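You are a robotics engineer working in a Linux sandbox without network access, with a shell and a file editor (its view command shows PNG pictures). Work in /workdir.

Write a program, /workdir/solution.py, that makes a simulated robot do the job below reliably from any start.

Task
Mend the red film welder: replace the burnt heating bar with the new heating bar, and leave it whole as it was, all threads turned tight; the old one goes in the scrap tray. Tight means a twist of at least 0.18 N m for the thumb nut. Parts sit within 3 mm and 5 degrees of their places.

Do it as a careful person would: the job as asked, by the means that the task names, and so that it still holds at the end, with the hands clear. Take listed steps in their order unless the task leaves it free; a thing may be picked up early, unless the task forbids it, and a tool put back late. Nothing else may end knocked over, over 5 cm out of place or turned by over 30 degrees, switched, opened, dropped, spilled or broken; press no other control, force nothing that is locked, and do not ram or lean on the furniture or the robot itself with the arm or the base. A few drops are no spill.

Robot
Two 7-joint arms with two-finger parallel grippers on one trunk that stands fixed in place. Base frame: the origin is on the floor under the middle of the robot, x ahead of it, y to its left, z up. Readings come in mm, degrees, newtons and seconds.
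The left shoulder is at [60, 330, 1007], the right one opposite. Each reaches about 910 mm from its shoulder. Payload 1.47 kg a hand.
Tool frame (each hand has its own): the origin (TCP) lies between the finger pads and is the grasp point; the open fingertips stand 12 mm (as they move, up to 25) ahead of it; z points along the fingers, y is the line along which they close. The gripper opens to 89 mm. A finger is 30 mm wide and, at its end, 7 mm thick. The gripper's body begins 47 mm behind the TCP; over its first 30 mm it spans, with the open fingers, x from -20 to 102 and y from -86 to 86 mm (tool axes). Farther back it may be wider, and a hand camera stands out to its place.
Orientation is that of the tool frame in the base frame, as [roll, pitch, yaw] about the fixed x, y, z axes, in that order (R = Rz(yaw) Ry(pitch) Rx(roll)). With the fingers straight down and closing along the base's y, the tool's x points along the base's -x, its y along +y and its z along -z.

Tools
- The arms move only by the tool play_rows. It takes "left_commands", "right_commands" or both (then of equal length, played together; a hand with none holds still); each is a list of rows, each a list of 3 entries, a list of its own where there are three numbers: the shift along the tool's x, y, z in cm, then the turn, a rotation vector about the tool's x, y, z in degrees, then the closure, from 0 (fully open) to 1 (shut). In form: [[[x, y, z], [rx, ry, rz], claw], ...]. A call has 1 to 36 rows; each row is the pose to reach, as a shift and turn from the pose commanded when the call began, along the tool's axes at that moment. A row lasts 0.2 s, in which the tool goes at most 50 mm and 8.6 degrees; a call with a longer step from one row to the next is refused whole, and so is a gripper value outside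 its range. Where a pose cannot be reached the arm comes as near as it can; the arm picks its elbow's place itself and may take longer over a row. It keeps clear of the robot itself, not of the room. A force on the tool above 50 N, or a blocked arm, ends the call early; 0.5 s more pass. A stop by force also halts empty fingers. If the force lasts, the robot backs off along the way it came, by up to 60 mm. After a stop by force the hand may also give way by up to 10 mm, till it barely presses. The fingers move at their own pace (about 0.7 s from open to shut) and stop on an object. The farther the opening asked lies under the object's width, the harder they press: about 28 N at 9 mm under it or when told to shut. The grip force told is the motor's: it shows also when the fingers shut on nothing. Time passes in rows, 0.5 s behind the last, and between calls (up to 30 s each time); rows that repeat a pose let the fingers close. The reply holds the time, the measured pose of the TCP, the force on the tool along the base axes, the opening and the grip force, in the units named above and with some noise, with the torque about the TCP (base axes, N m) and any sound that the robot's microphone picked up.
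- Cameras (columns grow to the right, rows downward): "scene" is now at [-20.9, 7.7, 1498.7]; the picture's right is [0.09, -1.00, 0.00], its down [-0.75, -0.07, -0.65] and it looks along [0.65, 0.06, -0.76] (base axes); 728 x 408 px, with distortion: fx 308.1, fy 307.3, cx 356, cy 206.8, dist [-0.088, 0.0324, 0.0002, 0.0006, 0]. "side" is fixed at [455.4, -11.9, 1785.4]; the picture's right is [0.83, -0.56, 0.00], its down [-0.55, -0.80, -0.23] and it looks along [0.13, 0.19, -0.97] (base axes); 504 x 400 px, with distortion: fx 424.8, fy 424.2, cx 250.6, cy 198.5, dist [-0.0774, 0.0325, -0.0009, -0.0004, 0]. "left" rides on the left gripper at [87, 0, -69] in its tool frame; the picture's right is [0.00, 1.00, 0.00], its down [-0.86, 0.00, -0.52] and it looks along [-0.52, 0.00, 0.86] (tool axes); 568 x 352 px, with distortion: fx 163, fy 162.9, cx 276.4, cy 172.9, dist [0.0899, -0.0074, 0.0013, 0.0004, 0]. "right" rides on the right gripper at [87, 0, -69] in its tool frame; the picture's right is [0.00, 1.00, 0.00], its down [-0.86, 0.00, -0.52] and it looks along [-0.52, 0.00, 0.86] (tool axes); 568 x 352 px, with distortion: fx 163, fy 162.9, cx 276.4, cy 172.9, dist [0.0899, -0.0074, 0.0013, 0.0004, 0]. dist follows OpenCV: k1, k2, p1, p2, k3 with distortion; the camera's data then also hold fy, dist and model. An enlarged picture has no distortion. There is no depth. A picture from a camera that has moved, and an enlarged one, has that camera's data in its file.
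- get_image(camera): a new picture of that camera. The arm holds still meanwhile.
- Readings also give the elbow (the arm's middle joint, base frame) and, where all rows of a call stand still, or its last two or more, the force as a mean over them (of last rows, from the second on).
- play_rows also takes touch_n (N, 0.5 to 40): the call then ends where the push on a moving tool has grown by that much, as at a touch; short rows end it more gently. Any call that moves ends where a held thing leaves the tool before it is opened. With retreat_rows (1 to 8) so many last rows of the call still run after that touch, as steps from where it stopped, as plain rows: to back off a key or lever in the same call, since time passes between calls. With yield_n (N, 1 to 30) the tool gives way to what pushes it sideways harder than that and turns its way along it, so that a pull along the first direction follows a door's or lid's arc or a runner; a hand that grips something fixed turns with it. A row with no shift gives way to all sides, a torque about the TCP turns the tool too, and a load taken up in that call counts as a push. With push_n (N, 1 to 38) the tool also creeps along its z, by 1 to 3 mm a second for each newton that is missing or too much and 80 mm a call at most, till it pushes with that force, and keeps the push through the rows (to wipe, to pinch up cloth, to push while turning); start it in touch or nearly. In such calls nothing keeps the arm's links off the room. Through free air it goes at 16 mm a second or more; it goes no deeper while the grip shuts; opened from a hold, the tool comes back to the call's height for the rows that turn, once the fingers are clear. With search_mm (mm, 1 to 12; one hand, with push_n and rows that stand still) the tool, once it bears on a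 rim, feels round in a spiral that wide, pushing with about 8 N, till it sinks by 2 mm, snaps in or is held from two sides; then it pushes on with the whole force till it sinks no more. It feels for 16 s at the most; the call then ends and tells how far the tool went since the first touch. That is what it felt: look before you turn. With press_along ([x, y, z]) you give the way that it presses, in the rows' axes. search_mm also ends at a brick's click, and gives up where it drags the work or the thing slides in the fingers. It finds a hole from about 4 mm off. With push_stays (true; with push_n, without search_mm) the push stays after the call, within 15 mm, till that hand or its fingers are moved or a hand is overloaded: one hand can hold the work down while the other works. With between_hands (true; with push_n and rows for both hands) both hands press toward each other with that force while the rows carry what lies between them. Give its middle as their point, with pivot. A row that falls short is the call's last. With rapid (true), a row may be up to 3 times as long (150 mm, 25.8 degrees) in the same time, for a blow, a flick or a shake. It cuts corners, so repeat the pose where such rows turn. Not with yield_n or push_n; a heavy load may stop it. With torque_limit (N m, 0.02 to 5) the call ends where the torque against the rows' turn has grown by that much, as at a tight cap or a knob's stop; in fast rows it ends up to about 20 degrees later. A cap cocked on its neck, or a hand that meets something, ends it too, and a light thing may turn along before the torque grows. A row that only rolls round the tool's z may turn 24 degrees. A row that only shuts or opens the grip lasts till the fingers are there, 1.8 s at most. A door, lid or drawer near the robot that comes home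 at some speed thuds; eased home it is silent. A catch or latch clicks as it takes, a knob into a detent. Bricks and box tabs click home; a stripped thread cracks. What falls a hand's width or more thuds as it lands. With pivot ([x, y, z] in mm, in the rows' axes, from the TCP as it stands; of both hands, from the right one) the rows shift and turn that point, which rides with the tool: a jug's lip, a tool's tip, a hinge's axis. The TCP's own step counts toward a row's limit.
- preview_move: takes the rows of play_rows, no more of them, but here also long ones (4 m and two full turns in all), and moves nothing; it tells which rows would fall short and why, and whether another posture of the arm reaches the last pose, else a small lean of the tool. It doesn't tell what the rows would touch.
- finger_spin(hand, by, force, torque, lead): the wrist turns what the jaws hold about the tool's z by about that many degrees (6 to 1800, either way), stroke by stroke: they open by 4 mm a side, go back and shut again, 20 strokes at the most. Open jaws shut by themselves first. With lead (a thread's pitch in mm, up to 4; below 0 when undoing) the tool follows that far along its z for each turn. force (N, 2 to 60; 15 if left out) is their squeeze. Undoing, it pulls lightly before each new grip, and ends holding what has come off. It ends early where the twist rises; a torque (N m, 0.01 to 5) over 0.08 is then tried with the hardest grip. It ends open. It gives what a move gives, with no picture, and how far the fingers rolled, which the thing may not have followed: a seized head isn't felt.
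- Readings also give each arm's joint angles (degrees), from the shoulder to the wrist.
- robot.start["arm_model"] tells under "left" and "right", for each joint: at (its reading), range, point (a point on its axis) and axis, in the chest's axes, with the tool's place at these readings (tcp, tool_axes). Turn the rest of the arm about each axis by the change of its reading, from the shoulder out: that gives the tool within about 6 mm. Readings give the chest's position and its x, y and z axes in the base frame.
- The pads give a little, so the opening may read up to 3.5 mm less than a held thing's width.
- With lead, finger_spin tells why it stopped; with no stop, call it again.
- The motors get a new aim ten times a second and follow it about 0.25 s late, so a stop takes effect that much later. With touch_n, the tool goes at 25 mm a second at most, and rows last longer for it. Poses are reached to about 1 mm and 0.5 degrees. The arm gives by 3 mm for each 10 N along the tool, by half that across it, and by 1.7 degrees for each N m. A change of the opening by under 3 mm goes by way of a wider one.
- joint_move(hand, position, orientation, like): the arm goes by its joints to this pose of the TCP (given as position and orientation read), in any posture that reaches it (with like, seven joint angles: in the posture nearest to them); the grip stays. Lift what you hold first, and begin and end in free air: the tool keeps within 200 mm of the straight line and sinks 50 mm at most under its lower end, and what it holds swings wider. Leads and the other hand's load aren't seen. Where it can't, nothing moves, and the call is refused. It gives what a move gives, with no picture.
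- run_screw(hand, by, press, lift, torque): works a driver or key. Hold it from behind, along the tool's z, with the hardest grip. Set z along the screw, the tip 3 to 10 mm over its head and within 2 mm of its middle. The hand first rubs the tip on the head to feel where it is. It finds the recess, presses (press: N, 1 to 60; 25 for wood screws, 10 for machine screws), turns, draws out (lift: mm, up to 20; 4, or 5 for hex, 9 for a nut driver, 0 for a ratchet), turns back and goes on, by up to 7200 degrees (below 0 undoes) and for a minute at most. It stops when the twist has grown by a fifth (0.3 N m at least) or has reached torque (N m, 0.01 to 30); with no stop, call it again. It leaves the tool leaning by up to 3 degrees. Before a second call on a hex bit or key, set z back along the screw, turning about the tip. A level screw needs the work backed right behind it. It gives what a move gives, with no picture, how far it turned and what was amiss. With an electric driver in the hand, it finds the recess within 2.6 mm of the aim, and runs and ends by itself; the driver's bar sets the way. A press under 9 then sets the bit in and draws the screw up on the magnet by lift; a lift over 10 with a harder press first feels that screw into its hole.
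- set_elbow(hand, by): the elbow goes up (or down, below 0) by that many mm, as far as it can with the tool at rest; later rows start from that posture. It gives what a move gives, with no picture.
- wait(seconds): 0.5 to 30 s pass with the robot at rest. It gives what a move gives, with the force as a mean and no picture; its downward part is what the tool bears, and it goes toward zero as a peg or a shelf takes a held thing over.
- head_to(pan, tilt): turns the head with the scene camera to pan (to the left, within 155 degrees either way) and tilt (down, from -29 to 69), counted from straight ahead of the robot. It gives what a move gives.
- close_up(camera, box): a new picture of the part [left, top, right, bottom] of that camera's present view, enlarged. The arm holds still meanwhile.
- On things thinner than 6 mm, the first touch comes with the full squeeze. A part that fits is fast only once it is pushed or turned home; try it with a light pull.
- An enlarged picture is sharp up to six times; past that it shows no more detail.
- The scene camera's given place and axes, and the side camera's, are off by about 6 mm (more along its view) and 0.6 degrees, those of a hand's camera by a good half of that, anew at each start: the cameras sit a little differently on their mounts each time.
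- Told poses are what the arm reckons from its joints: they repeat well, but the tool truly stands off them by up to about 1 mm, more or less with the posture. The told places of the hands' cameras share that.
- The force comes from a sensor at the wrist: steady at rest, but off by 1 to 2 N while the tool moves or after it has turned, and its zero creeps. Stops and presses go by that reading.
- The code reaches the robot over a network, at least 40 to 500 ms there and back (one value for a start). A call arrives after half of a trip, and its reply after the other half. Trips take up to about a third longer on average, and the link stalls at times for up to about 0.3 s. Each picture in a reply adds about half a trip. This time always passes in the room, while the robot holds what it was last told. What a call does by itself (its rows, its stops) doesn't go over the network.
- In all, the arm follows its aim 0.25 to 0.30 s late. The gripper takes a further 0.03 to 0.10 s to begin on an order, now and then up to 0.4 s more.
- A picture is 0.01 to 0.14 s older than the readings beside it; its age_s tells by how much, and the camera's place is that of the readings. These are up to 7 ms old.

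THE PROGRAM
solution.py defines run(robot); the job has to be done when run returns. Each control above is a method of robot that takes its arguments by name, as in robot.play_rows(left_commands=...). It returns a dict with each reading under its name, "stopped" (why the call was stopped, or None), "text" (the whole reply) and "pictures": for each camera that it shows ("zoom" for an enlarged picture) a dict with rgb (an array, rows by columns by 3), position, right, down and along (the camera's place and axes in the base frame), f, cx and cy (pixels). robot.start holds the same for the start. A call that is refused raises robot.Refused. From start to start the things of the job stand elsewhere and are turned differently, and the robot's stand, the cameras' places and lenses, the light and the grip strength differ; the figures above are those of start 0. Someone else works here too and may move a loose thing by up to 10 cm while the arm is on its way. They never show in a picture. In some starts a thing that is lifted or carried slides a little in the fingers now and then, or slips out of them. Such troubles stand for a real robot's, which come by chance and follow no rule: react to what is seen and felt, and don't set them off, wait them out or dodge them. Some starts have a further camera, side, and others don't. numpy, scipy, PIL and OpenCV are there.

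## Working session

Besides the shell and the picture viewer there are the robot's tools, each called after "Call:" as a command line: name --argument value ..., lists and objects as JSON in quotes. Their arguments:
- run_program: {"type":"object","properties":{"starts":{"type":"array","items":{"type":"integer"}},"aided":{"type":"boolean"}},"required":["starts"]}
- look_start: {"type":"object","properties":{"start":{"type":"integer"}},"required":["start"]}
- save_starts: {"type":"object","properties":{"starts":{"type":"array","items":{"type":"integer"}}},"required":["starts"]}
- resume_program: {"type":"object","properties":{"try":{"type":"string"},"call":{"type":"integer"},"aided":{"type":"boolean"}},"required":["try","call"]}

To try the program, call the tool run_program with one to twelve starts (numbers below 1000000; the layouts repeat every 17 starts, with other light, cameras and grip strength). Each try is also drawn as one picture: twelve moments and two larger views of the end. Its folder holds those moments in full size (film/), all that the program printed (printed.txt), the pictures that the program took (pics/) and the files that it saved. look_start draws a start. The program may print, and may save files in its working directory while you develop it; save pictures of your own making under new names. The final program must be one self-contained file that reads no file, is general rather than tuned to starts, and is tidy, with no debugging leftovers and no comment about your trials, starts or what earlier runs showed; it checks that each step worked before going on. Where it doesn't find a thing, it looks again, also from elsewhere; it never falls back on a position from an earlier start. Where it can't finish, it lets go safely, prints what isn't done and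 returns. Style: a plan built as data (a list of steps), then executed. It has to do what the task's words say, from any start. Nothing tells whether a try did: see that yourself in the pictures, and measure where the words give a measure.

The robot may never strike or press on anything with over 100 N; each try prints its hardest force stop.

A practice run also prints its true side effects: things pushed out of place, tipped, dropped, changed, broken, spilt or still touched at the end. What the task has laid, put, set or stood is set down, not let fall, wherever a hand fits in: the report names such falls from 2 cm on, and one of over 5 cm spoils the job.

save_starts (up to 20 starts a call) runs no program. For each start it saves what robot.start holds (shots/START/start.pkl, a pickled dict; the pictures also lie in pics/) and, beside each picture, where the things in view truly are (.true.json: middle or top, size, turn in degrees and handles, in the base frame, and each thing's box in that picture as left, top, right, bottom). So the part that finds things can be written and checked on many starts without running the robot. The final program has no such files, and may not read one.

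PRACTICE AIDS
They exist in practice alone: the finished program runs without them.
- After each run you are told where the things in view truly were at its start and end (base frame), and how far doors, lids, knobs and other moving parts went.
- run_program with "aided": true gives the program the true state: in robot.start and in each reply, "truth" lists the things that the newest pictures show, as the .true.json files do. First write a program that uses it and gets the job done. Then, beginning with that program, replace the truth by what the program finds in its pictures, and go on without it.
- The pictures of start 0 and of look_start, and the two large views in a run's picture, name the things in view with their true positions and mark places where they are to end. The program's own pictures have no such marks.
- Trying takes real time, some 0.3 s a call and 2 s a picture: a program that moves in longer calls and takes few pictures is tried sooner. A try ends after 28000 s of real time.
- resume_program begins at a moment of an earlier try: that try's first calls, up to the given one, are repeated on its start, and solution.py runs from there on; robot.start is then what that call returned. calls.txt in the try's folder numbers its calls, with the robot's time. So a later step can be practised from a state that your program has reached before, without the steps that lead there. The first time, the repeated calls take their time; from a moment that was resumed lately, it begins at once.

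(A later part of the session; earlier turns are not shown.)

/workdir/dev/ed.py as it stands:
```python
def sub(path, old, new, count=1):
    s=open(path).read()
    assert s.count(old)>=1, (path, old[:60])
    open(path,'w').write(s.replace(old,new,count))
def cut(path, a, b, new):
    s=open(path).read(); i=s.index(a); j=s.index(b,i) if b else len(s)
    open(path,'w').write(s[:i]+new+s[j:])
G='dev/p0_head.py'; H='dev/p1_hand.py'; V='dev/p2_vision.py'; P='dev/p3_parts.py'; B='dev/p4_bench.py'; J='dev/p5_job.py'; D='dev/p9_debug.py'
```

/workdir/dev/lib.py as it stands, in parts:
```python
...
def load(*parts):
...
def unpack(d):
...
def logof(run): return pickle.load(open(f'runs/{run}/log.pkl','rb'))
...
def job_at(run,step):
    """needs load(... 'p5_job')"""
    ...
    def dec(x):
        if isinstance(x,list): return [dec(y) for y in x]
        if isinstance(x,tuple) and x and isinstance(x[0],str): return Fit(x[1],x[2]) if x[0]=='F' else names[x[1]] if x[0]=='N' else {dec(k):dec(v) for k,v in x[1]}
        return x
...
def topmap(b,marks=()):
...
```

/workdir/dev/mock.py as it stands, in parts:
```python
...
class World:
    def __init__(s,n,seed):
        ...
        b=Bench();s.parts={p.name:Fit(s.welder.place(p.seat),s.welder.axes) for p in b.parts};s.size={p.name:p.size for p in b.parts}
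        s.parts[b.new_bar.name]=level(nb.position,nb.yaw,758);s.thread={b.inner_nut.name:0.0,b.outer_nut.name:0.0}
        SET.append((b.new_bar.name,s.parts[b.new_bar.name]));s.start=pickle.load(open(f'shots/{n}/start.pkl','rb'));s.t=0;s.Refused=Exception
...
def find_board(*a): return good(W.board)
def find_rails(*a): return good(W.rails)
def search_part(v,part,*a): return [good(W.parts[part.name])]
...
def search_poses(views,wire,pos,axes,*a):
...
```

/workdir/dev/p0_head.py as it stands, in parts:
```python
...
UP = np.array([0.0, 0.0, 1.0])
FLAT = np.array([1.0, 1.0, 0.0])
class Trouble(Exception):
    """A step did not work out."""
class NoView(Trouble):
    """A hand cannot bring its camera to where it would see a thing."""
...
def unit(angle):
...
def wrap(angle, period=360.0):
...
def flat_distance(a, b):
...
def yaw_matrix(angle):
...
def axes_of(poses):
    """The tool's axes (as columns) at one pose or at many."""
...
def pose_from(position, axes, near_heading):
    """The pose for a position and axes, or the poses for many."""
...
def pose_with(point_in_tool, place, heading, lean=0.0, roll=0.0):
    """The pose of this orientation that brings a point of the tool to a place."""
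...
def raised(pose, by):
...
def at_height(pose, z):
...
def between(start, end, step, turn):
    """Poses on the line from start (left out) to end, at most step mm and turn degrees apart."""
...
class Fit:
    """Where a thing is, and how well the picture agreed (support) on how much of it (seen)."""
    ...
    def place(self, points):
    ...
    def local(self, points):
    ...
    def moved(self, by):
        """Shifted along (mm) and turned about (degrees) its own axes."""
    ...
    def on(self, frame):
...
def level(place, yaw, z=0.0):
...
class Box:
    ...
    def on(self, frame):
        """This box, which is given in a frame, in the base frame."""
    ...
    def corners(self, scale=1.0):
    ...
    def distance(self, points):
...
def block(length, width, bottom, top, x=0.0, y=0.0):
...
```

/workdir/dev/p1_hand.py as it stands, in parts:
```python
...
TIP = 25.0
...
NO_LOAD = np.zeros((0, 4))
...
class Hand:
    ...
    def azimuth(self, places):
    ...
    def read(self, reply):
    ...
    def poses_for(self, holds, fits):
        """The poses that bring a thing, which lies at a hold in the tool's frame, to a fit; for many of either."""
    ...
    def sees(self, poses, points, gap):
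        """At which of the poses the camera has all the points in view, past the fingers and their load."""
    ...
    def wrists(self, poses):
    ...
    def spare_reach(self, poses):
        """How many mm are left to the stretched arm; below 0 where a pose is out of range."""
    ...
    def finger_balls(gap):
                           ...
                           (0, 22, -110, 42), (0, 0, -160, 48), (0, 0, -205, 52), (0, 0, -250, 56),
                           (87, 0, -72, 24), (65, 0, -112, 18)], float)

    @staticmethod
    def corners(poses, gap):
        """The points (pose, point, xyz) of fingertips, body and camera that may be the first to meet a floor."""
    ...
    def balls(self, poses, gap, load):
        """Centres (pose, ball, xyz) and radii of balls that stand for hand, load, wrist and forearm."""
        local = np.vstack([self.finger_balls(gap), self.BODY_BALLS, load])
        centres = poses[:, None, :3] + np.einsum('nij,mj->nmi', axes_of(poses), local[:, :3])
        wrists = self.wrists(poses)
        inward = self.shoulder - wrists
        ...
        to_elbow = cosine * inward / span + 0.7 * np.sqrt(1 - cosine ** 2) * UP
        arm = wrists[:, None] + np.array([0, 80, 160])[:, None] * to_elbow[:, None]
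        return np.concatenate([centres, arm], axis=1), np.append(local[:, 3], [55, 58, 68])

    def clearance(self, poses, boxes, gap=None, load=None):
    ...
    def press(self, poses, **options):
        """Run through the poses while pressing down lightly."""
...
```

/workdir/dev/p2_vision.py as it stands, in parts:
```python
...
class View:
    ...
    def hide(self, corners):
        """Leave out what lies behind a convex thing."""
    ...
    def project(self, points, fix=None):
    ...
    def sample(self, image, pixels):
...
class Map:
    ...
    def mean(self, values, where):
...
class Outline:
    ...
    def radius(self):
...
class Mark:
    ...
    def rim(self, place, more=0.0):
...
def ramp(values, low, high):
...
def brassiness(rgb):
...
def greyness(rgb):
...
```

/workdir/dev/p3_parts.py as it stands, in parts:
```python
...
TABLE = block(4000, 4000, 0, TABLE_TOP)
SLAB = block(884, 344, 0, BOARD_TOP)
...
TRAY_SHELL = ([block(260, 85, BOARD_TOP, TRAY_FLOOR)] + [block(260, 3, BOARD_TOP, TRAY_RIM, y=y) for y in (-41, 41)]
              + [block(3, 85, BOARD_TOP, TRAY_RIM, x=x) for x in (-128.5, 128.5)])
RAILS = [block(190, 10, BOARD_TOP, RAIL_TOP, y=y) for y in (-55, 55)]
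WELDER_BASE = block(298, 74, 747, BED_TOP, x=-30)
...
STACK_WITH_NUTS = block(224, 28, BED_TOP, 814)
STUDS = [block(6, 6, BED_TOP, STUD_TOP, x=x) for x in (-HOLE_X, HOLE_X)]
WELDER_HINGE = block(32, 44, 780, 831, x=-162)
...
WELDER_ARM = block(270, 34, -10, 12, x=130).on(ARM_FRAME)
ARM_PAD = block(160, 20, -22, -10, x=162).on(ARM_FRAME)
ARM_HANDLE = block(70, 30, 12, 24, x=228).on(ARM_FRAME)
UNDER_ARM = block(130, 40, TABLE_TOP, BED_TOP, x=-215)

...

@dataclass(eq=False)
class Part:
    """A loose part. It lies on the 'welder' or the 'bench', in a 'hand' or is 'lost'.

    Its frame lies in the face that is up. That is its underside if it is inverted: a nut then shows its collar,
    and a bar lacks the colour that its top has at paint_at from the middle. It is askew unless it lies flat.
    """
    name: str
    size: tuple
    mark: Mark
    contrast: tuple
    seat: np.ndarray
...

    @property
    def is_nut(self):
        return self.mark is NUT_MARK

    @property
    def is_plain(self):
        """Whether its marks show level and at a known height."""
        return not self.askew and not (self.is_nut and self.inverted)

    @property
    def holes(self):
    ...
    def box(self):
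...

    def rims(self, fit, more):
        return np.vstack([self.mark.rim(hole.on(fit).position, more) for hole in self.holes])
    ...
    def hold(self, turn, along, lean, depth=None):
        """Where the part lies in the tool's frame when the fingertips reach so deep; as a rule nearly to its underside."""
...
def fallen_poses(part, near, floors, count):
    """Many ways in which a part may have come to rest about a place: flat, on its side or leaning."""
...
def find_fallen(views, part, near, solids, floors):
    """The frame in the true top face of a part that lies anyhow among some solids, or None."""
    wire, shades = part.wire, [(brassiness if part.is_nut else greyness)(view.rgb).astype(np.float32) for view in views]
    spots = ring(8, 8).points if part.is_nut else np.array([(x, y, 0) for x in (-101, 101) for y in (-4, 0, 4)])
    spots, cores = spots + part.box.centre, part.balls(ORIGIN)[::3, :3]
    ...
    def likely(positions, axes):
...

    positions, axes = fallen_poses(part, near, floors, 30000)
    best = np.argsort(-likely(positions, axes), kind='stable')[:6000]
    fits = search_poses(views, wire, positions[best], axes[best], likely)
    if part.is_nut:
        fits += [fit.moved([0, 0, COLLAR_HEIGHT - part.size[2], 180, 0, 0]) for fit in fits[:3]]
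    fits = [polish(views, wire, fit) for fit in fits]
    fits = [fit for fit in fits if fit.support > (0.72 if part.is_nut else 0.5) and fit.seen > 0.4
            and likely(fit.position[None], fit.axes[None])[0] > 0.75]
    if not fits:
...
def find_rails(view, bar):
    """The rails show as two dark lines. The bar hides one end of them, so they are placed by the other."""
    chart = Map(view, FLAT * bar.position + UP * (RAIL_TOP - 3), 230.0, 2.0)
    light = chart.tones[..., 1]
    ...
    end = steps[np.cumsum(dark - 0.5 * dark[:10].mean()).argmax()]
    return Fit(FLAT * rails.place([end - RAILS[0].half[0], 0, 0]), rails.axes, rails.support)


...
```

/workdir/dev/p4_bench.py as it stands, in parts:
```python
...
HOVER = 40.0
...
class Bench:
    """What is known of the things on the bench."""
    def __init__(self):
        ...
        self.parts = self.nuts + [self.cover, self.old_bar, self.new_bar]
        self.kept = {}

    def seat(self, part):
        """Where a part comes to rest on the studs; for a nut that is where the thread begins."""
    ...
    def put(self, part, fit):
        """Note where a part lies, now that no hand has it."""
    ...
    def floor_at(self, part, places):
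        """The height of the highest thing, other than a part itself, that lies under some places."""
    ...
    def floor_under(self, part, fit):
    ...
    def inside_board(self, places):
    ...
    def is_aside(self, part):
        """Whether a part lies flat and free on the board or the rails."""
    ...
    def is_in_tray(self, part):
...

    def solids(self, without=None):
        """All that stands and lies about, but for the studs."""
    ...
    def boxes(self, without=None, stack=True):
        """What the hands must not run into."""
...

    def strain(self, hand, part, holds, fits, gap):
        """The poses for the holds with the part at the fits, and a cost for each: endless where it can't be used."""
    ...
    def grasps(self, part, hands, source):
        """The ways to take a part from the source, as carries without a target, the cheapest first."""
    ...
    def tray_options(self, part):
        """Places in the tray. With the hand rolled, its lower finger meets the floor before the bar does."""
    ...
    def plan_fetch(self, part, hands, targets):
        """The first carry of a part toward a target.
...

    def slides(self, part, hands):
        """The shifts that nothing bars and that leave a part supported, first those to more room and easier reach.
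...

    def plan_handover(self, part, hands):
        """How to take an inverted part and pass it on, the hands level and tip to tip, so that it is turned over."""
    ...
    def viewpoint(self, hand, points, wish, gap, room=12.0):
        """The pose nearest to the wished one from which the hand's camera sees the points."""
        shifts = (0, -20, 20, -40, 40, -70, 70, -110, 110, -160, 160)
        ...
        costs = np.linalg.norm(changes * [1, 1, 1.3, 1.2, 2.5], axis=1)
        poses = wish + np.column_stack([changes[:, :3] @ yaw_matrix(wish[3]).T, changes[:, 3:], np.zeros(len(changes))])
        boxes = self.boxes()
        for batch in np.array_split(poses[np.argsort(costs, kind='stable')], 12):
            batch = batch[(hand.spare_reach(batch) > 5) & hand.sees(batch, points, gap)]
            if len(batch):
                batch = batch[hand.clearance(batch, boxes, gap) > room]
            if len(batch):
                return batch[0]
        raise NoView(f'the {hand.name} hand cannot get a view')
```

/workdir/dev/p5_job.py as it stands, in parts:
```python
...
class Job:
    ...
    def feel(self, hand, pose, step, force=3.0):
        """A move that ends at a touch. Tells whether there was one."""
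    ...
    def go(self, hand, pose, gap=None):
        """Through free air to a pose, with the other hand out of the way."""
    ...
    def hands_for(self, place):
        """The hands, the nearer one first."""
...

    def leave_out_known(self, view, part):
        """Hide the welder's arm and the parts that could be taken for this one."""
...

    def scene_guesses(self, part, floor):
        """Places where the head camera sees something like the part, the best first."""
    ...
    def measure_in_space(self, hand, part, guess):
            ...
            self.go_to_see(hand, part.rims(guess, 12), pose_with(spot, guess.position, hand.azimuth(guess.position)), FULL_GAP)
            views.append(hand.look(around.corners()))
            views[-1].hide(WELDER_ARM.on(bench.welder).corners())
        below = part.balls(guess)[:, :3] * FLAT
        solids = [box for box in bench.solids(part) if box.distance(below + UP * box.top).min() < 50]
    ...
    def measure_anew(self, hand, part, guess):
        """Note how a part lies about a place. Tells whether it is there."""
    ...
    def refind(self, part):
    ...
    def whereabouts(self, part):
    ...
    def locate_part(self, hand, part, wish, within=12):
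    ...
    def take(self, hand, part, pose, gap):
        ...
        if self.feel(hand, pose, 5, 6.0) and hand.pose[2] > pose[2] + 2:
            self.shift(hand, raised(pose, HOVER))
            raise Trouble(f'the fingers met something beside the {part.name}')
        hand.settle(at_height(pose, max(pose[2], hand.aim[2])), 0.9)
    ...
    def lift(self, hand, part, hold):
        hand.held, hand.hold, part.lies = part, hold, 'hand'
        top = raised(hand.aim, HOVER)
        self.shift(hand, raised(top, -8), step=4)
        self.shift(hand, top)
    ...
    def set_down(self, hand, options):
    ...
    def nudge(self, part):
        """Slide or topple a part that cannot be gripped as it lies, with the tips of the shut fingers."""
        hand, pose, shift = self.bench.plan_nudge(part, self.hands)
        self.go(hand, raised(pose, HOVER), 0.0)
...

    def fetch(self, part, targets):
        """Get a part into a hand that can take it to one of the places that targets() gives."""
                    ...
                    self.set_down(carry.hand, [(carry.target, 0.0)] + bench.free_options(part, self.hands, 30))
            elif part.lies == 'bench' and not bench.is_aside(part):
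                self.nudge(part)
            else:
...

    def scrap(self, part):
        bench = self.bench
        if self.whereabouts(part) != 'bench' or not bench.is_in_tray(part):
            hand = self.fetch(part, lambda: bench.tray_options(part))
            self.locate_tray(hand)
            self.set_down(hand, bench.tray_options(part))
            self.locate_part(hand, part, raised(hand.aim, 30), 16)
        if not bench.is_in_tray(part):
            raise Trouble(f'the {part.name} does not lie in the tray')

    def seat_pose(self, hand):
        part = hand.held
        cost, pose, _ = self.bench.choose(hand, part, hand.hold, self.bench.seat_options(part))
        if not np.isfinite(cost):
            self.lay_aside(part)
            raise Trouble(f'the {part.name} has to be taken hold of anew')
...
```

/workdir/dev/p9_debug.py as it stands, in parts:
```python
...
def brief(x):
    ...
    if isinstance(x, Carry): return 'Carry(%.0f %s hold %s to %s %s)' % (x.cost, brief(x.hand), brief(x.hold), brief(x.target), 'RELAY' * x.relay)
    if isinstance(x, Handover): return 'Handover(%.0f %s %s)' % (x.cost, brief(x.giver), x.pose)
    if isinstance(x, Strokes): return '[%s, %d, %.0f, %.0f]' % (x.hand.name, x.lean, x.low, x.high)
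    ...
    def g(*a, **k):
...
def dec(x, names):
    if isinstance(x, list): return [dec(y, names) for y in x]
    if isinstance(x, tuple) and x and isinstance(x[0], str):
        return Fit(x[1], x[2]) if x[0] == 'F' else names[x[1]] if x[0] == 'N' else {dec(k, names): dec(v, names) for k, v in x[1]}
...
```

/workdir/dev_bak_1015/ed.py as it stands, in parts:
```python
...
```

View /workdir/v/a.png

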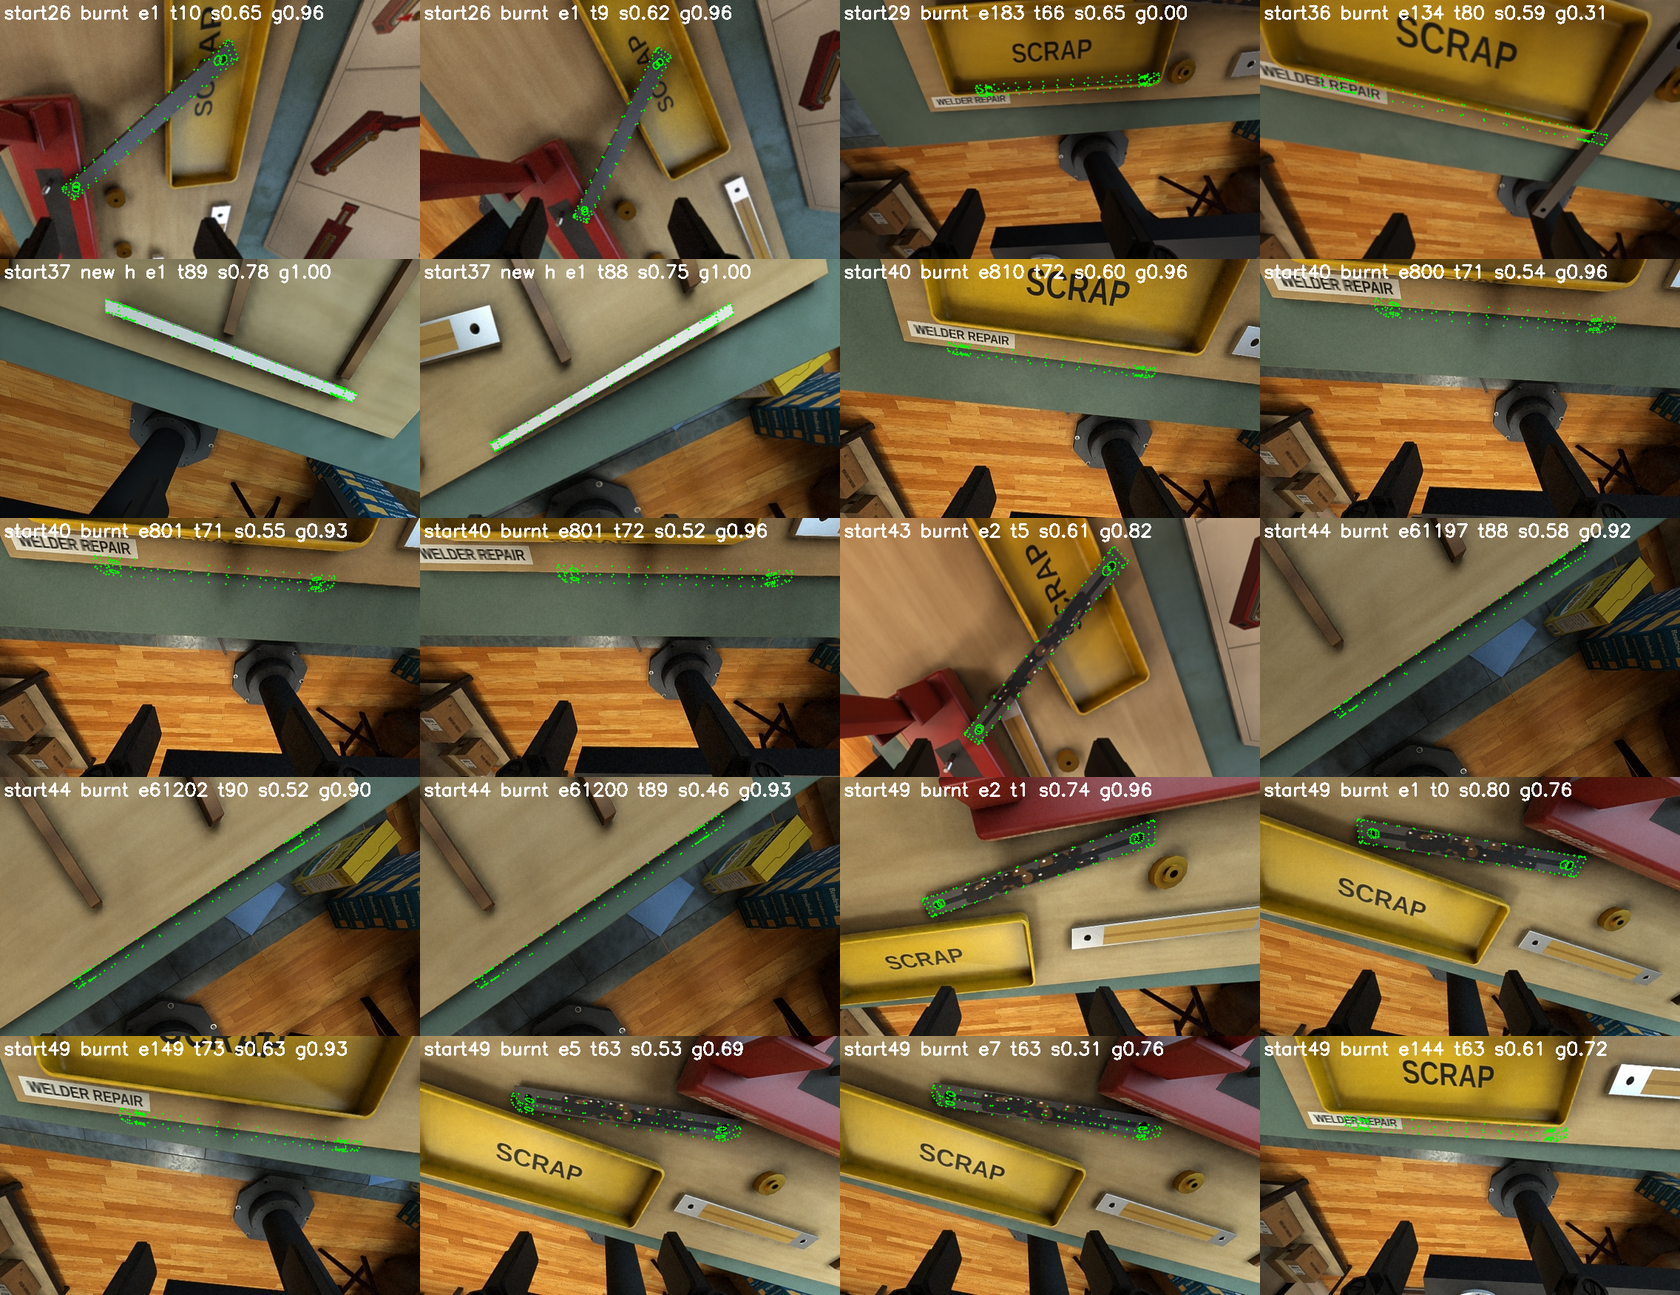

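```bash
cd /workdir; sed -i "s/if isinstance(x,tuple) and x and isinstance(x\[0\],str): return/if isinstance(x,tuple) and x and isinstance(x[0],str) and len(x[0])==1: return/" dev/lib.py; sed -i "s/if isinstance(x, tuple) and x and isinstance(x\[0\], str):/if isinstance(x, tuple) and x and isinstance(x[0], str) and len(x[0]) == 1:/" dev/p9_debug.py
./py <<'E'
from dev.lib import *
load('p0_head','p2_vision','p1_hand','p3_parts','p4_bench','p5_job')
ims=[]
j=job_at('028_start43',7);b=j.bench
print([(g.cost,g.hand.name) for g in b.grasps(b.cover,j.hands,b.cover.fit)][:3], b.is_aside(b.cover), b.cover.askew)
ims.append(topmap(b,[(h.shoulder+(b.cover.fit.position-h.shoulder)*0.7,b.cover.fit.position) for h in j.hands]))
for h in j.hands:
    P=h.poses_for([b.cover.hold(0,0,0),b.cover.hold(180,0,0)],[b.cover.fit]);print(h.name,P.round(),h.spare_reach(P),[round(x) for x in h.clearance(P,b.boxes(b.cover)[2:],38,NO_LOAD)])
sheet(ims,1,w=900)
E
```

```text
[] True False
left [[ 502. -417.  766. -139.   -0.    0.]
 [ 502. -417.  766.   41.   -0.    0.]] [-142.79 -142.79] [-17, -17]
right [[ 502. -417.  766. -139.   -0.    0.]
 [ 502. -417.  766.   41.   -0.    0.]] [274.66 274.66] [-17, -17]
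```

View /workdir/v/a.png

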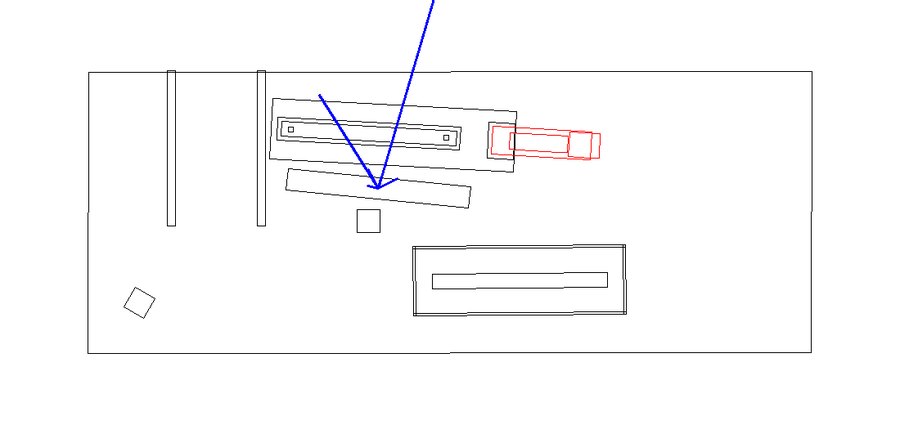

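```bash
cd /workdir; python3 - <<'E'
import glob,re
for f in sorted(glob.glob('runs/02*/trace.txt')):
    L=open(f).read().split('\n');n=0
    for i,l in enumerate(L):
        if '< plan_nudge' in l:
            name=re.search(r'plan_nudge \[([^,]*)',l)[1];key='thumb nut' if 'nut' in name else name
            pos=[float(x) for x in re.search(r'-> \[\w+, \[(.*?)\]',l)[1].split()[:2]];sh=re.search(r'\[([^\[]*)\]\] *(cpu.*)?$',l)[1].split()[:2]
            def tr(ls):
                o=[]
                for x in ls:
                    m=re.search('truth '+key+r' (\[.*\]) (\S+) (\S+)',x)
                    if m and abs(eval(m[1])[0]-pos[0])<90 and abs(eval(m[1])[1]-pos[1])<120: o.append(([int(v) for v in eval(m[1])],m[3]))
                return o[-1:]
            a=tr(L[:i]);b=tr(L[i:i+14]);n+=1
            if a and n<5: print(f[5:16],name[-9:],a,[round(float(s)) for s in sh],b)
E
```

```text
028_start37 ating bar [([550, -159, 749], '90')] [-22, 0] [([531, -158, 749], '90')]
028_start37 ating bar [([531, -158, 749], '90')] [-22, 0] [([501, -160, 734], '180')]
028_start37 ating bar [([501, -160, 734], '180')] [-4, 22] [([497, -139, 734], '180')]
028_start40 ating bar [([500, 361, 748], '21')] [22, 0] []
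028_start40 ating bar [([500, 361, 748], '21')] [11, -19] []
028_start40 ating bar [([500, 361, 748], '21')] [11, -19] []
028_start40 ating bar [([500, 361, 748], '21')] [11, -19] []
028_start41 bar cover [([582, 14, 744], '0')] [22, 0] [([603, 13, 744], '0')]
028_start43 the hinge [([446, -524, 747], '180')] [8, 44] [([452, -506, 747], '180')]
028_start43 bar cover [([475, -455, 749], '3')] [22, 39] [([491, -434, 744], '0')]
028_start43 bar cover [([491, -434, 744], '0')] [11, 19] [([502, -419, 744], '0')]
028_start43 ating bar [([444, -380, 828], '0')] [-17, 14] []
028_start47 thumb nut [([660, -25, 749], '28')] [-22, 39] [([642, 5, 747], '0')]
028_start47 the hinge [([599, 373, 751], '180')] [11, 19] [([606, 384, 751], '180')]
028_start47 the hinge [([606, 384, 751], '180')] [4, 22] [([610, 397, 751], '180')]
028_start49 ating bar [([645, 195, 744], '0')] [-4, 22] [([644, 215, 744], '0')]
028_start49 ating bar [([644, 215, 744], '0')] [-4, 22] [([642, 235, 744], '0')]
028_start49 ating bar [([642, 235, 744], '0')] [-4, 22] [([639, 254, 744], '0')]
028_start49 ating bar [([639, 254, 744], '0')] [-4, 22] [([637, 273, 744], '0')]
028_start50 ating bar [([650, -69, 752], '4')] [4, 22] [([653, -47, 752], '4')]
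```

```bash
cd /workdir; cp -r dev dev_bak_1745; ./py <<'E'
from dev.ed import *
# rails
sub(P,'''    return Fit(FLAT * rails.place([end - RAILS[0].half[0], 0, 0]), rails.axes, rails.support)
''','''    rails.position = FLAT * rails.place([end - RAILS[0].half[0], 0, 0])
    along, across, _ = bar.local(rails.position)
    if abs(along) < 20 and abs(wrap(rails.yaw - bar.yaw - 90, 180)) < 6:
        return replace(level(bar.place([0, across, 0]), bar.yaw + 90), support=rails.support)
    return rails
''')
sub(P,'''    """The rails show as two dark lines. The bar hides one end of them, so they are placed by the other."""
''','''    """The rails show by the dark lines beside them. A bar that lies square across them hides one end but marks their middle."""
''')
# steep poses
sub(P,'''    positions, axes = fallen_poses(part, near, floors, 30000)
    best = np.argsort(-likely(positions, axes), kind='stable')[:6000]
    fits = search_poses(views, wire, positions[best], axes[best], likely)
''','''    def doubt(axes):
        """A steep bar is easily seen in any straight rim."""
        return 0.18 * (np.abs(axes[..., 2, 2]) < 0.8) * (not part.is_nut)

    positions, axes = fallen_poses(part, near, floors, 30000)
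    best = np.argsort(-likely(positions, axes), kind='stable')[:6000]
    fits = search_poses(views, wire, positions[best], axes[best], lambda at, axes: likely(at, axes) * (1 - doubt(axes) / 2))
''')
sub(P,'''    fits = [fit for fit in fits if fit.support > (0.72 if part.is_nut else 0.5) and fit.seen > 0.4
''','''    fits = [fit for fit in fits if fit.support > (0.72 if part.is_nut else 0.5) + doubt(fit.axes) and fit.seen > 0.4
''')
sub(P,'''    @property
    def holes(self):''','''    @property
    def is_on_edge(self):
        return self.fit.tilt > 70

    @property
    def middle(self):
        return self.fit.place(self.box.centre)

    @property
    def holes(self):''')
sub(P,'''UNDER_ARM =''','''WELDER_LEVER = [WELDER_ARM, ARM_PAD, ARM_HANDLE]
UNDER_ARM =''')
# forearm
sub(H,'''        arm = wrists[:, None] + np.array([0, 80, 160])[:, None] * to_elbow[:, None]
        return np.concatenate([centres, arm], axis=1), np.append(local[:, 3], [55, 58, 68])
''','''        outward = self.side * np.cross(axes[:, :, 2], to_elbow)
        outward /= np.linalg.norm(outward, axis=1, keepdims=True) + 1e-6
        arm = wrists[:, None] + self.ARM_BALLS[:, :2] @ np.stack([to_elbow, outward], axis=1)
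        return np.concatenate([centres, arm], axis=1), np.append(local[:, 3], self.ARM_BALLS[:, 2])
''')
sub(H,'''        local = np.vstack([self.finger_balls(gap), self.BODY_BALLS, load])
        centres = poses[:, None, :3] + np.einsum('nij,mj->nmi', axes_of(poses), local[:, :3])
''','''        local, axes = np.vstack([self.finger_balls(gap), self.BODY_BALLS, load]), axes_of(poses)
        centres = poses[:, None, :3] + np.einsum('nij,mj->nmi', axes, local[:, :3])
''')
sub(H,'''                           (87, 0, -72, 24), (65, 0, -112, 18)], float)
''','''                           (87, 0, -72, 24), (65, 0, -112, 18)], float)
    # From the wrist toward the elbow, from there outward, and the radius.
    ARM_BALLS = np.array([(0, 0, 56), (0, 52, 56), (70, 45, 54), (140, 25, 56), (210, 0, 64)], float)
''')
E
cat dev/t_space.py
```

```text
from dev.lib import *; load('p0_head','p2_vision','p1_hand','p3_parts','p4_bench')
import multiprocessing as mp
D=pickle.load(open('/tmp/ds.pkl','rb')); B=Bench(); P={p.name:p for p in B.parts}
E=[];seen=[]
for e in D:
    key=(e['id'].split('#')[0],e['S']['part']); near=e['S']['near'][1]; nut='nut' in key[1]
    if any(k==key and np.hypot(*(near-n)[:2])<14 for k,n in seen): continue
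    seen.append((key,near)); e['near']=e['d']<(22 if nut else 45)
    if e['near'] or len(seen)%int(sys.argv[1])==0: E.append(e)
def work(e):
    cv2.setNumThreads(1)
    part=P[e['S']['part']]; views=[unpack(v) for v in e['views']]; solids=[Box(*b) for b in e['S']['solids']]; guess=Fit(*e['S']['near'][1:3])
    solids=[box for box in solids if box.distance(part.balls(guess)[:, :3] * FLAT + UP * box.top).min() < 50]
    t=time.time(); f=find_fallen(views,part,guess,solids,e['S']['floors']); t=time.time()-t
    err=f and e['T'] and f.place(part.box.centre)-e['T']['centre']
    ok=f is not None and err is not None and np.abs(err).max()<3.5 and (abs(f.tilt-e['T']['tilt'])<6 or not part.marked)
    if not ok and (f or e['near']): print(e['id'],part.name[:6],'d%.0f'%e['d'],'true tilt',e['T'] and e['T']['tilt'],f and (err,round(f.tilt),round(f.support,2)),flush=True)
    return ok,bool(f),t
if __name__=='__main__':
    print(len(E))
    with mp.Pool(2) as p: R=p.map(work,E,1)
    print('right',sum(r[0] for r in R),'found',sum(r[1] for r in R),'time',np.mean([r[2] for r in R]))
```

```bash
cd /workdir; ./py <<'E'
from dev.ed import *
sub(B,'''@dataclass
class Strokes:''','''@dataclass
class Nudge:
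    """The shut fingers go to a pose and make a shift, by which some parts come to lie anew."""
    hand: Hand
    pose: np.ndarray
    shift: np.ndarray
    outcome: dict


@dataclass
class Strokes:''')
sub(B,'''        self.kept = {}

    def seat(''','''        self.kept, self.snags = {}, []

    def seat(''')
cut(B,'''    def solids(self, without=None):''','''    def strain(''','''    def solids(self, *without):
        """All that stands and lies about, but for the studs."""
        boxes = [TABLE, SLAB.on(self.board)] + [box.on(self.welder) for box in [WELDER_BASE, WELDER_HINGE] + WELDER_LEVER]
        boxes += [box.on(self.tray) for box in TRAY_SHELL] + [box.on(self.rails) for box in RAILS if self.rails]
        return boxes + [part.box.on(part.fit) for part in self.parts if part not in without and part.lies in ('bench', 'welder')]

    def boxes(self, *without, stack=True):
        """What the hands must not run into. Snags are places where the fingers have met something unseen."""
        return self.solids(*without) + [box.on(self.welder) for box in STUDS + [STACK_WITH_NUTS] * stack] + self.snags

''')
cut(B,'''    def slides(self, part, hands):''','''    def plan_handover(''','''    def outcome(self, part, shift):
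        """Where a shift leaves a part and the loose ones that it pushes along; None if a fixed thing bars it."""
        loose, balls = [other for other in self.parts if other.lies == 'bench'], part.balls(part.fit)
        way = balls[:, :3] + np.linspace(0, 1, 9)[:, None, None] * shift

        def overlap(box):
            gaps = (box.distance(way) - balls[:, 3]).min(axis=1)
            return np.mean(gaps < min(gaps[0], 0) - 2) * (box.top > part.bottom + 2)

        def shifted(mover, by):
            fit = Fit(mover.fit.position + by, mover.fit.axes)
            floor = self.floor_under(mover, fit)
            falls = mover.is_on_edge or floor < self.floor_under(mover, mover.fit) - 2
            return level(mover.middle + by, fit.yaw, floor + mover.size[2]) if falls else fit

        if any(overlap(box) for box in self.solids(*loose) + [stud.on(self.welder) for stud in STUDS]):
            return None
        shares = {other: 1.0 if other is part else overlap(other.box.on(other.fit)) for other in loose}
        return {mover: shifted(mover, share * shift) for mover, share in shares.items() if share}

    def hardship(self, part, hands, outcome):
        """How hard it would be to grip a part after a nudge. While there is no grasp, room and reach count."""
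        before = {mover: mover.fit for mover in outcome}
        for mover, fit in outcome.items():
            mover.fit = fit
        grasps, balls, middle = self.grasps(part, hands, part.fit), part.balls(part.fit), part.middle
        room = min((box.distance(balls[:, :3]) - balls[:, 3]).min() for box in self.boxes(part) if box.top > part.bottom + 2)
        far = min(flat_distance(hand.shoulder, middle) for hand in hands)
        for mover, fit in before.items():
            mover.fit = fit
        return min([200 + max(0, 40 - room) + 0.3 * max(0, far - 650)] + [grasp.cost for grasp in grasps])

    def slides(self, part, hands):
        """The shifts, with their outcomes, that leave a part supported; first those after which it is easy to grip.

        A part that stands on edge is best tipped over onto its underside.
        """
        tipping = FLAT * part.fit.axes[:, 2] * (1 if part.inverted else -1) * part.is_on_edge
        rated = []
        for angle, length in itertools.product(part.fit.yaw + np.arange(0, 360, 30), (22,) if part.is_on_edge else (22, 45, 75)):
            shift = length * unit(angle)
            outcome = self.outcome(part, shift)
            if outcome and self.floor_at(part, part.middle + shift) > self.floor_at(part, part.middle) - 20:
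                off_board = sum(max(0, 25 - self.inside_board(fit.position)) for fit in outcome.values())
                rated.append((self.hardship(part, hands, outcome) + 5 * off_board + 25 * len(outcome) + 0.2 * length
                              - 300 * abs(tipping @ unit(angle)) - 60 * tipping @ unit(angle), shift, outcome))
        return [(shift, outcome) for _, shift, outcome in sorted(rated, key=lambda entry: entry[0])]

    def plan_nudge(self, part, hands):
        """The fingertips drag a part by its top. One that stands on edge they push from beside, just below its top."""
        slope, along = math.radians(part.fit.tilt), part.fit.axes[:, 0]
        top = part.middle + UP * ((part.size[1] * math.sin(slope) + part.size[2] * math.cos(slope)) / 2 - 5 * part.is_on_edge)
        costs, ways = map(np.array, zip(*[
            (abs(aside) + abs(tip) + lean, pose_with([tip, 0, TIP], top + aside * along, part.fit.yaw + turn, lean))
            for aside in ((0,) if part.is_nut else (0, -40, 40, -80, 80)) for turn in range(0, 360, 30)
            for tip, lean in ((0, 0),) + ((-11, 0), (11, 0), (-14, 25)) * (not part.is_on_edge)]))
        boxes = [box for box in self.boxes(part, stack=False) if box.top > top[2] - 1]
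        for (shift, outcome), hand in itertools.product(self.slides(part, hands), hands):
            run_up = 1.2 * shift * part.is_on_edge
            poses = pose_from(ways[:, :3] - run_up, axes_of(ways), hand.azimuth(ways))
            shift, total = shift + run_up, costs + 0.03 * np.abs(poses[:, 3] - hand.azimuth(poses))
            for change in (UP * HOVER, 0 * shift, shift / 2, shift, shift + UP * HOVER):
                at = poses + np.append(change, np.zeros(3))
                room = hand.clearance(at, boxes, 0.0, NO_LOAD)
                total = np.where((room > 3) & (hand.spare_reach(at) > 6), total + np.maximum(0, 12 - room), np.inf)
            if np.isfinite(total.min()):
                return Nudge(hand, poses[total.argmin()], shift, outcome)
        raise Trouble(f'the {part.name} is out of reach')

''')
cut(B,'''        poses = wish + np.column_stack([changes''','''        raise NoView(''','''        poses = wish + np.column_stack([changes[:, :3] @ yaw_matrix(wish[3]).T, changes[:, 3:], np.zeros(len(changes))])
        if hand.held:
            costs += 4 * np.maximum(0, 30 - self.inside_board(poses[:, :3]))
        boxes, lever = self.boxes(), [box.on(self.welder) for box in WELDER_LEVER]
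        for batch in np.array_split(np.argsort(costs, kind='stable'), 12):
            batch = batch[(hand.spare_reach(poses[batch]) > 5) & hand.sees(poses[batch], points, gap)]
            if len(batch):
                batch = batch[hand.clearance(poses[batch], boxes, gap) > room]
            if len(batch):
                return poses[batch[np.argmin(costs[batch] + 4 * np.maximum(0, 30 - hand.clearance(poses[batch], lever, gap)))]]
''')
sub(B,'''        """The pose nearest to the wished one from which the hand's camera sees the points."""''','''        """A pose near the wished one from which the hand's camera sees the points; off the lever, with a load over the board."""''')
cut(J,'''        hand, pose, shift = self.bench.plan_nudge(part, self.hands)''','''    def fetch(''','''        plan = self.bench.plan_nudge(part, self.hands)
        hand, shift = plan.hand, np.append(plan.shift, np.zeros(3))
        self.go(hand, raised(plan.pose, HOVER), 0.0)
        touched = self.feel(hand, raised(plan.pose, 0 if part.is_on_edge else -8), 4.0)
        if touched:
            hand.press(between(hand.aim, hand.aim + shift, 4, 8))
        elif part.is_on_edge:
            self.feel(hand, hand.aim + shift, 4.0)
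        self.shift(hand, at_height(hand.aim, plan.pose[2] + HOVER), step=10)
        self.bench.snags.clear()
        for mover, fit in plan.outcome.items():
            mover.fit, mover.lies = fit, 'lost'
        for mover in plan.outcome:
            if not self.measure_anew(hand, mover, mover.fit):
                self.refind(mover)

''')
sub(J,'''            elif part.lies == 'bench' and not bench.is_aside(part):
''','''            elif part.lies == 'bench':
''')
sub(J,'''            self.shift(hand, raised(pose, HOVER))
            raise Trouble(f'the fingers met something beside''','''            if part.lies == 'bench':
                self.bench.snags += [block(20, 4, TIP, TIP + 15, y=side * (gap / 2 + 4)).on(hand.frame) for side in (-1, 1)]
            self.shift(hand, raised(pose, HOVER))
            raise Trouble(f'the fingers met something beside''')
sub(J,'''        hand.held, hand.hold, part.lies = part, hold, 'hand'
''','''        hand.held, hand.hold, part.lies = part, hold, 'hand'
        self.bench.snags.clear()
''')
E
grep -n "def cut" -A8 dev/ed.py
```

```text
5:def cut(path, a, b, new):
6-    s=open(path).read(); i=s.index(a); j=s.index(b,i) if b else len(s)
7-    open(path,'w').write(s[:i]+new+s[j:])
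8-G='dev/p0_head.py'; H='dev/p1_hand.py'; V='dev/p2_vision.py'; P='dev/p3_parts.py'; B='dev/p4_bench.py'; J='dev/p5_job.py'; D='dev/p9_debug.py'
```

```bash
cd /workdir; ./py <<'E'
from dev.ed import *
cut(J,'''    def leave_out_known(self, view, part):''','''    def scene_guesses(''','''    def leave_out_known(self, view, part, places=('bench', 'welder')):
        """Hide the welder's arm and the parts in these places that could be taken for this one."""
        view.hide(WELDER_ARM.on(self.bench.welder).corners())
        for other in self.bench.parts:
            if other is not part and other.lies in places and other.is_nut == part.is_nut:
                view.hide(other.box.on(other.fit).corners())
        return view

''')
sub(J,'''            views.append(hand.look(around.corners()))
            views[-1].hide(WELDER_ARM.on(bench.welder).corners())
''','''            views.append(self.leave_out_known(hand.look(around.corners()), part, ('bench',)))
''')
cut(J,'''    def scrap(self, part):''','''    def seat_pose(''','''    def scrap(self, part):
        """A part that has fallen into the tray is taken up again and laid down, if it can be gripped."""
        bench = self.bench
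        self.whereabouts(part)
        hand = self.holder(part) or self.hands_for(bench.tray.position)[0]
        self.locate_tray(hand)
        if not bench.is_in_tray(part) or bench.plan_fetch(part, self.hands, bench.tray_options(part)).hand:
            hand = self.fetch(part, lambda: bench.tray_options(part))
            self.set_down(hand, bench.tray_options(part))
            self.locate_part(hand, part, raised(hand.aim, 30), 16)
            self.locate_tray(hand)
        if not bench.is_in_tray(part):
            raise Trouble(f'the {part.name} does not lie in the tray')

''')
E
cat > dev/t_lum.py <<'E'
from dev.lib import *
load('p0_head','p2_vision','p1_hand','p3_parts','p4_bench')
B=Bench();P={p.name:p for p in B.parts}
rows=pickle.load(open('/tmp/false.pkl','rb'));out={};cache={}
for r in rows:
    if r[3]>4: continue
    if r[0] not in cache: cache={r[0]:logof(r[0])}
    e=cache[r[0]][r[1]];part=P[r[2]];views=[unpack(d) for d in e[2][0]];fit=Fit(e[3][1],e[3][2])
    pts=fit.place([(x,y,-4) for x in (-102,102) for y in (-4,0,4)])
    a=np.median([v.sample(v.rgb,v.project(pts)).mean(axis=1) for v in views]);m=np.mean([np.median(v.rgb.mean(axis=2)) for v in views])
    out.setdefault((r[2],fit.tilt>45),[]).append((a,a/m))
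for k,o in out.items(): print(k,len(o),np.percentile(np.array(o)[:,0],[0,10,50,90,100]).round(),np.percentile(np.array(o)[:,1],[0,10,50,90,100]).round(2))
E
python3 -m dev.t_lum
```

```text
('bar cover', False) 26 [ 99. 117. 145. 167. 202.] [1.05 1.18 1.39 1.6  2.32]
('burnt heating bar', False) 31 [34. 56. 64. 69. 79.] [0.58 0.62 0.71 0.82 0.83]
('new heating bar', False) 19 [161. 176. 203. 232. 238.] [1.52 1.53 1.72 2.06 2.23]
('new heating bar', True) 8 [170. 184. 198. 209. 209.] [1.61 1.63 2.   2.21 2.44]
```

```bash
cd /workdir; ./py <<'E'
from dev.ed import *
sub(P,'''    wire, shades = part.wire, [(brassiness if part.is_nut else greyness)(view.rgb).astype(np.float32) for view in views]
''','''    wire, shades = part.wire, [part.likeness(view.rgb).astype(np.float32) for view in views]
''')
sub(P,'''    def rims(self, fit, more):''','''    def likeness(self, rgb):
        """How much each pixel looks like its bare metal. The burnt bar is darker than most of a picture, the new one lighter."""
        if self.is_nut:
            return brassiness(rgb)
        light = np.log(rgb.mean(axis=-1) + 8)
        return greyness(rgb) * ramp((light - np.median(light)) * sum(self.contrast), -0.35, -0.1)

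    def rims(self, fit, more):''')
sub(D,'''    if isinstance(x, Handover):''','''    if isinstance(x, Nudge): return 'Nudge(%s %s by %s moves %s)' % (x.hand.name, x.pose.round(), x.shift.round(), [p.name for p in x.outcome])
    if isinstance(x, Handover):''')
E
cat > dev/t_nudge.py <<'E'
from dev.lib import *
load('p0_head','p2_vision','p1_hand','p3_parts','p4_bench','p5_job')
ims=[]
def case(run,step,name,pos,yaw,roll=0,inv=False,rails=True,extra=None):
    j=job_at(run,step);b=j.bench;b.snags=[];p=getattr(b,name)
    L=logof(run);e=[e for e in L if e[0]=='find_rails'][0];r=find_rails(unpack(e[2][0]),Fit(e[2][1][1],e[2][1][2]))
    b.rails=Fit(r.position+b.rails.position-e[3][1],r.axes)
    if pos is not None:
        f=level(pos,yaw,pos[2]).moved([0,0,0,roll,0,0]).moved([0,0,p.size[2]/2,0,0,0]);p.inverted=inv;b.put(p,f)
    if extra: extra(b)
    marks=[];im=topmap(b)
    for k in range(4):
        g=b.grasps(p,j.hands,p.fit)
        if g: print(run,name,'grasp',round(g[0].cost),g[0].hand.name);break
        t=time.time()
        try: n=b.plan_nudge(p,j.hands)
        except Trouble as e: print(run,e);break
        print(run,name,n.hand.name,n.shift.round(),[q.name for q in n.outcome],'%.0fs'%(time.time()-t))
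        marks.append((n.pose[:3],n.pose[:3]+n.shift))
        for q,f in n.outcome.items(): b.put(q,f)
    ims.append(np.minimum(topmap(b,marks),im//3+170))
case('028_start43',7,'cover',None,0)
case('028_start47',8,'inner_nut',(599,373,751),51,inv=True)
case('028_start49',5,'old_bar',(645,195,744),100)
case('028_start37',6,'new_bar',(550,-159,749),-89,90)
case('028_start37',6,'new_bar',(501,-160,734),-89,0,True)
case('028_start38',3,'inner_nut',(711,-390,747),0)
sheet(ims,2,w=750)
E
python3 -m dev.t_nudge
```

```text
028_start43 cover right [  9. -44.   0.] ['outer thumb nut', 'bar cover'] 2s
028_start43 cover grasp 49 right
028_start47 inner_nut left [  8. -21.   0.] ['thumb nut at the hinge'] 4s
028_start47 inner_nut left [ 3. 22.  0.] ['thumb nut at the hinge'] 4s
028_start47 inner_nut left [-27.  70.   0.] ['thumb nut at the hinge', 'burnt heating bar'] 3s
028_start47 inner_nut grasp 73 left
028_start49 old_bar left [-26. -70.   0.] ['thumb nut at the hinge', 'burnt heating bar'] 1s
028_start49 old_bar grasp 35 left
028_start37 new_bar left [48.  1.  0.] ['new heating bar'] 1s
028_start37 new_bar grasp 11 left
028_start37 new_bar left [-19.  11.   0.] ['new heating bar'] 2s
028_start37 new_bar grasp 41 left
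028_start38 inner_nut right [-65.  37.   0.] ['thumb nut at the hinge'] 6s
028_start38 inner_nut grasp 2 right
```

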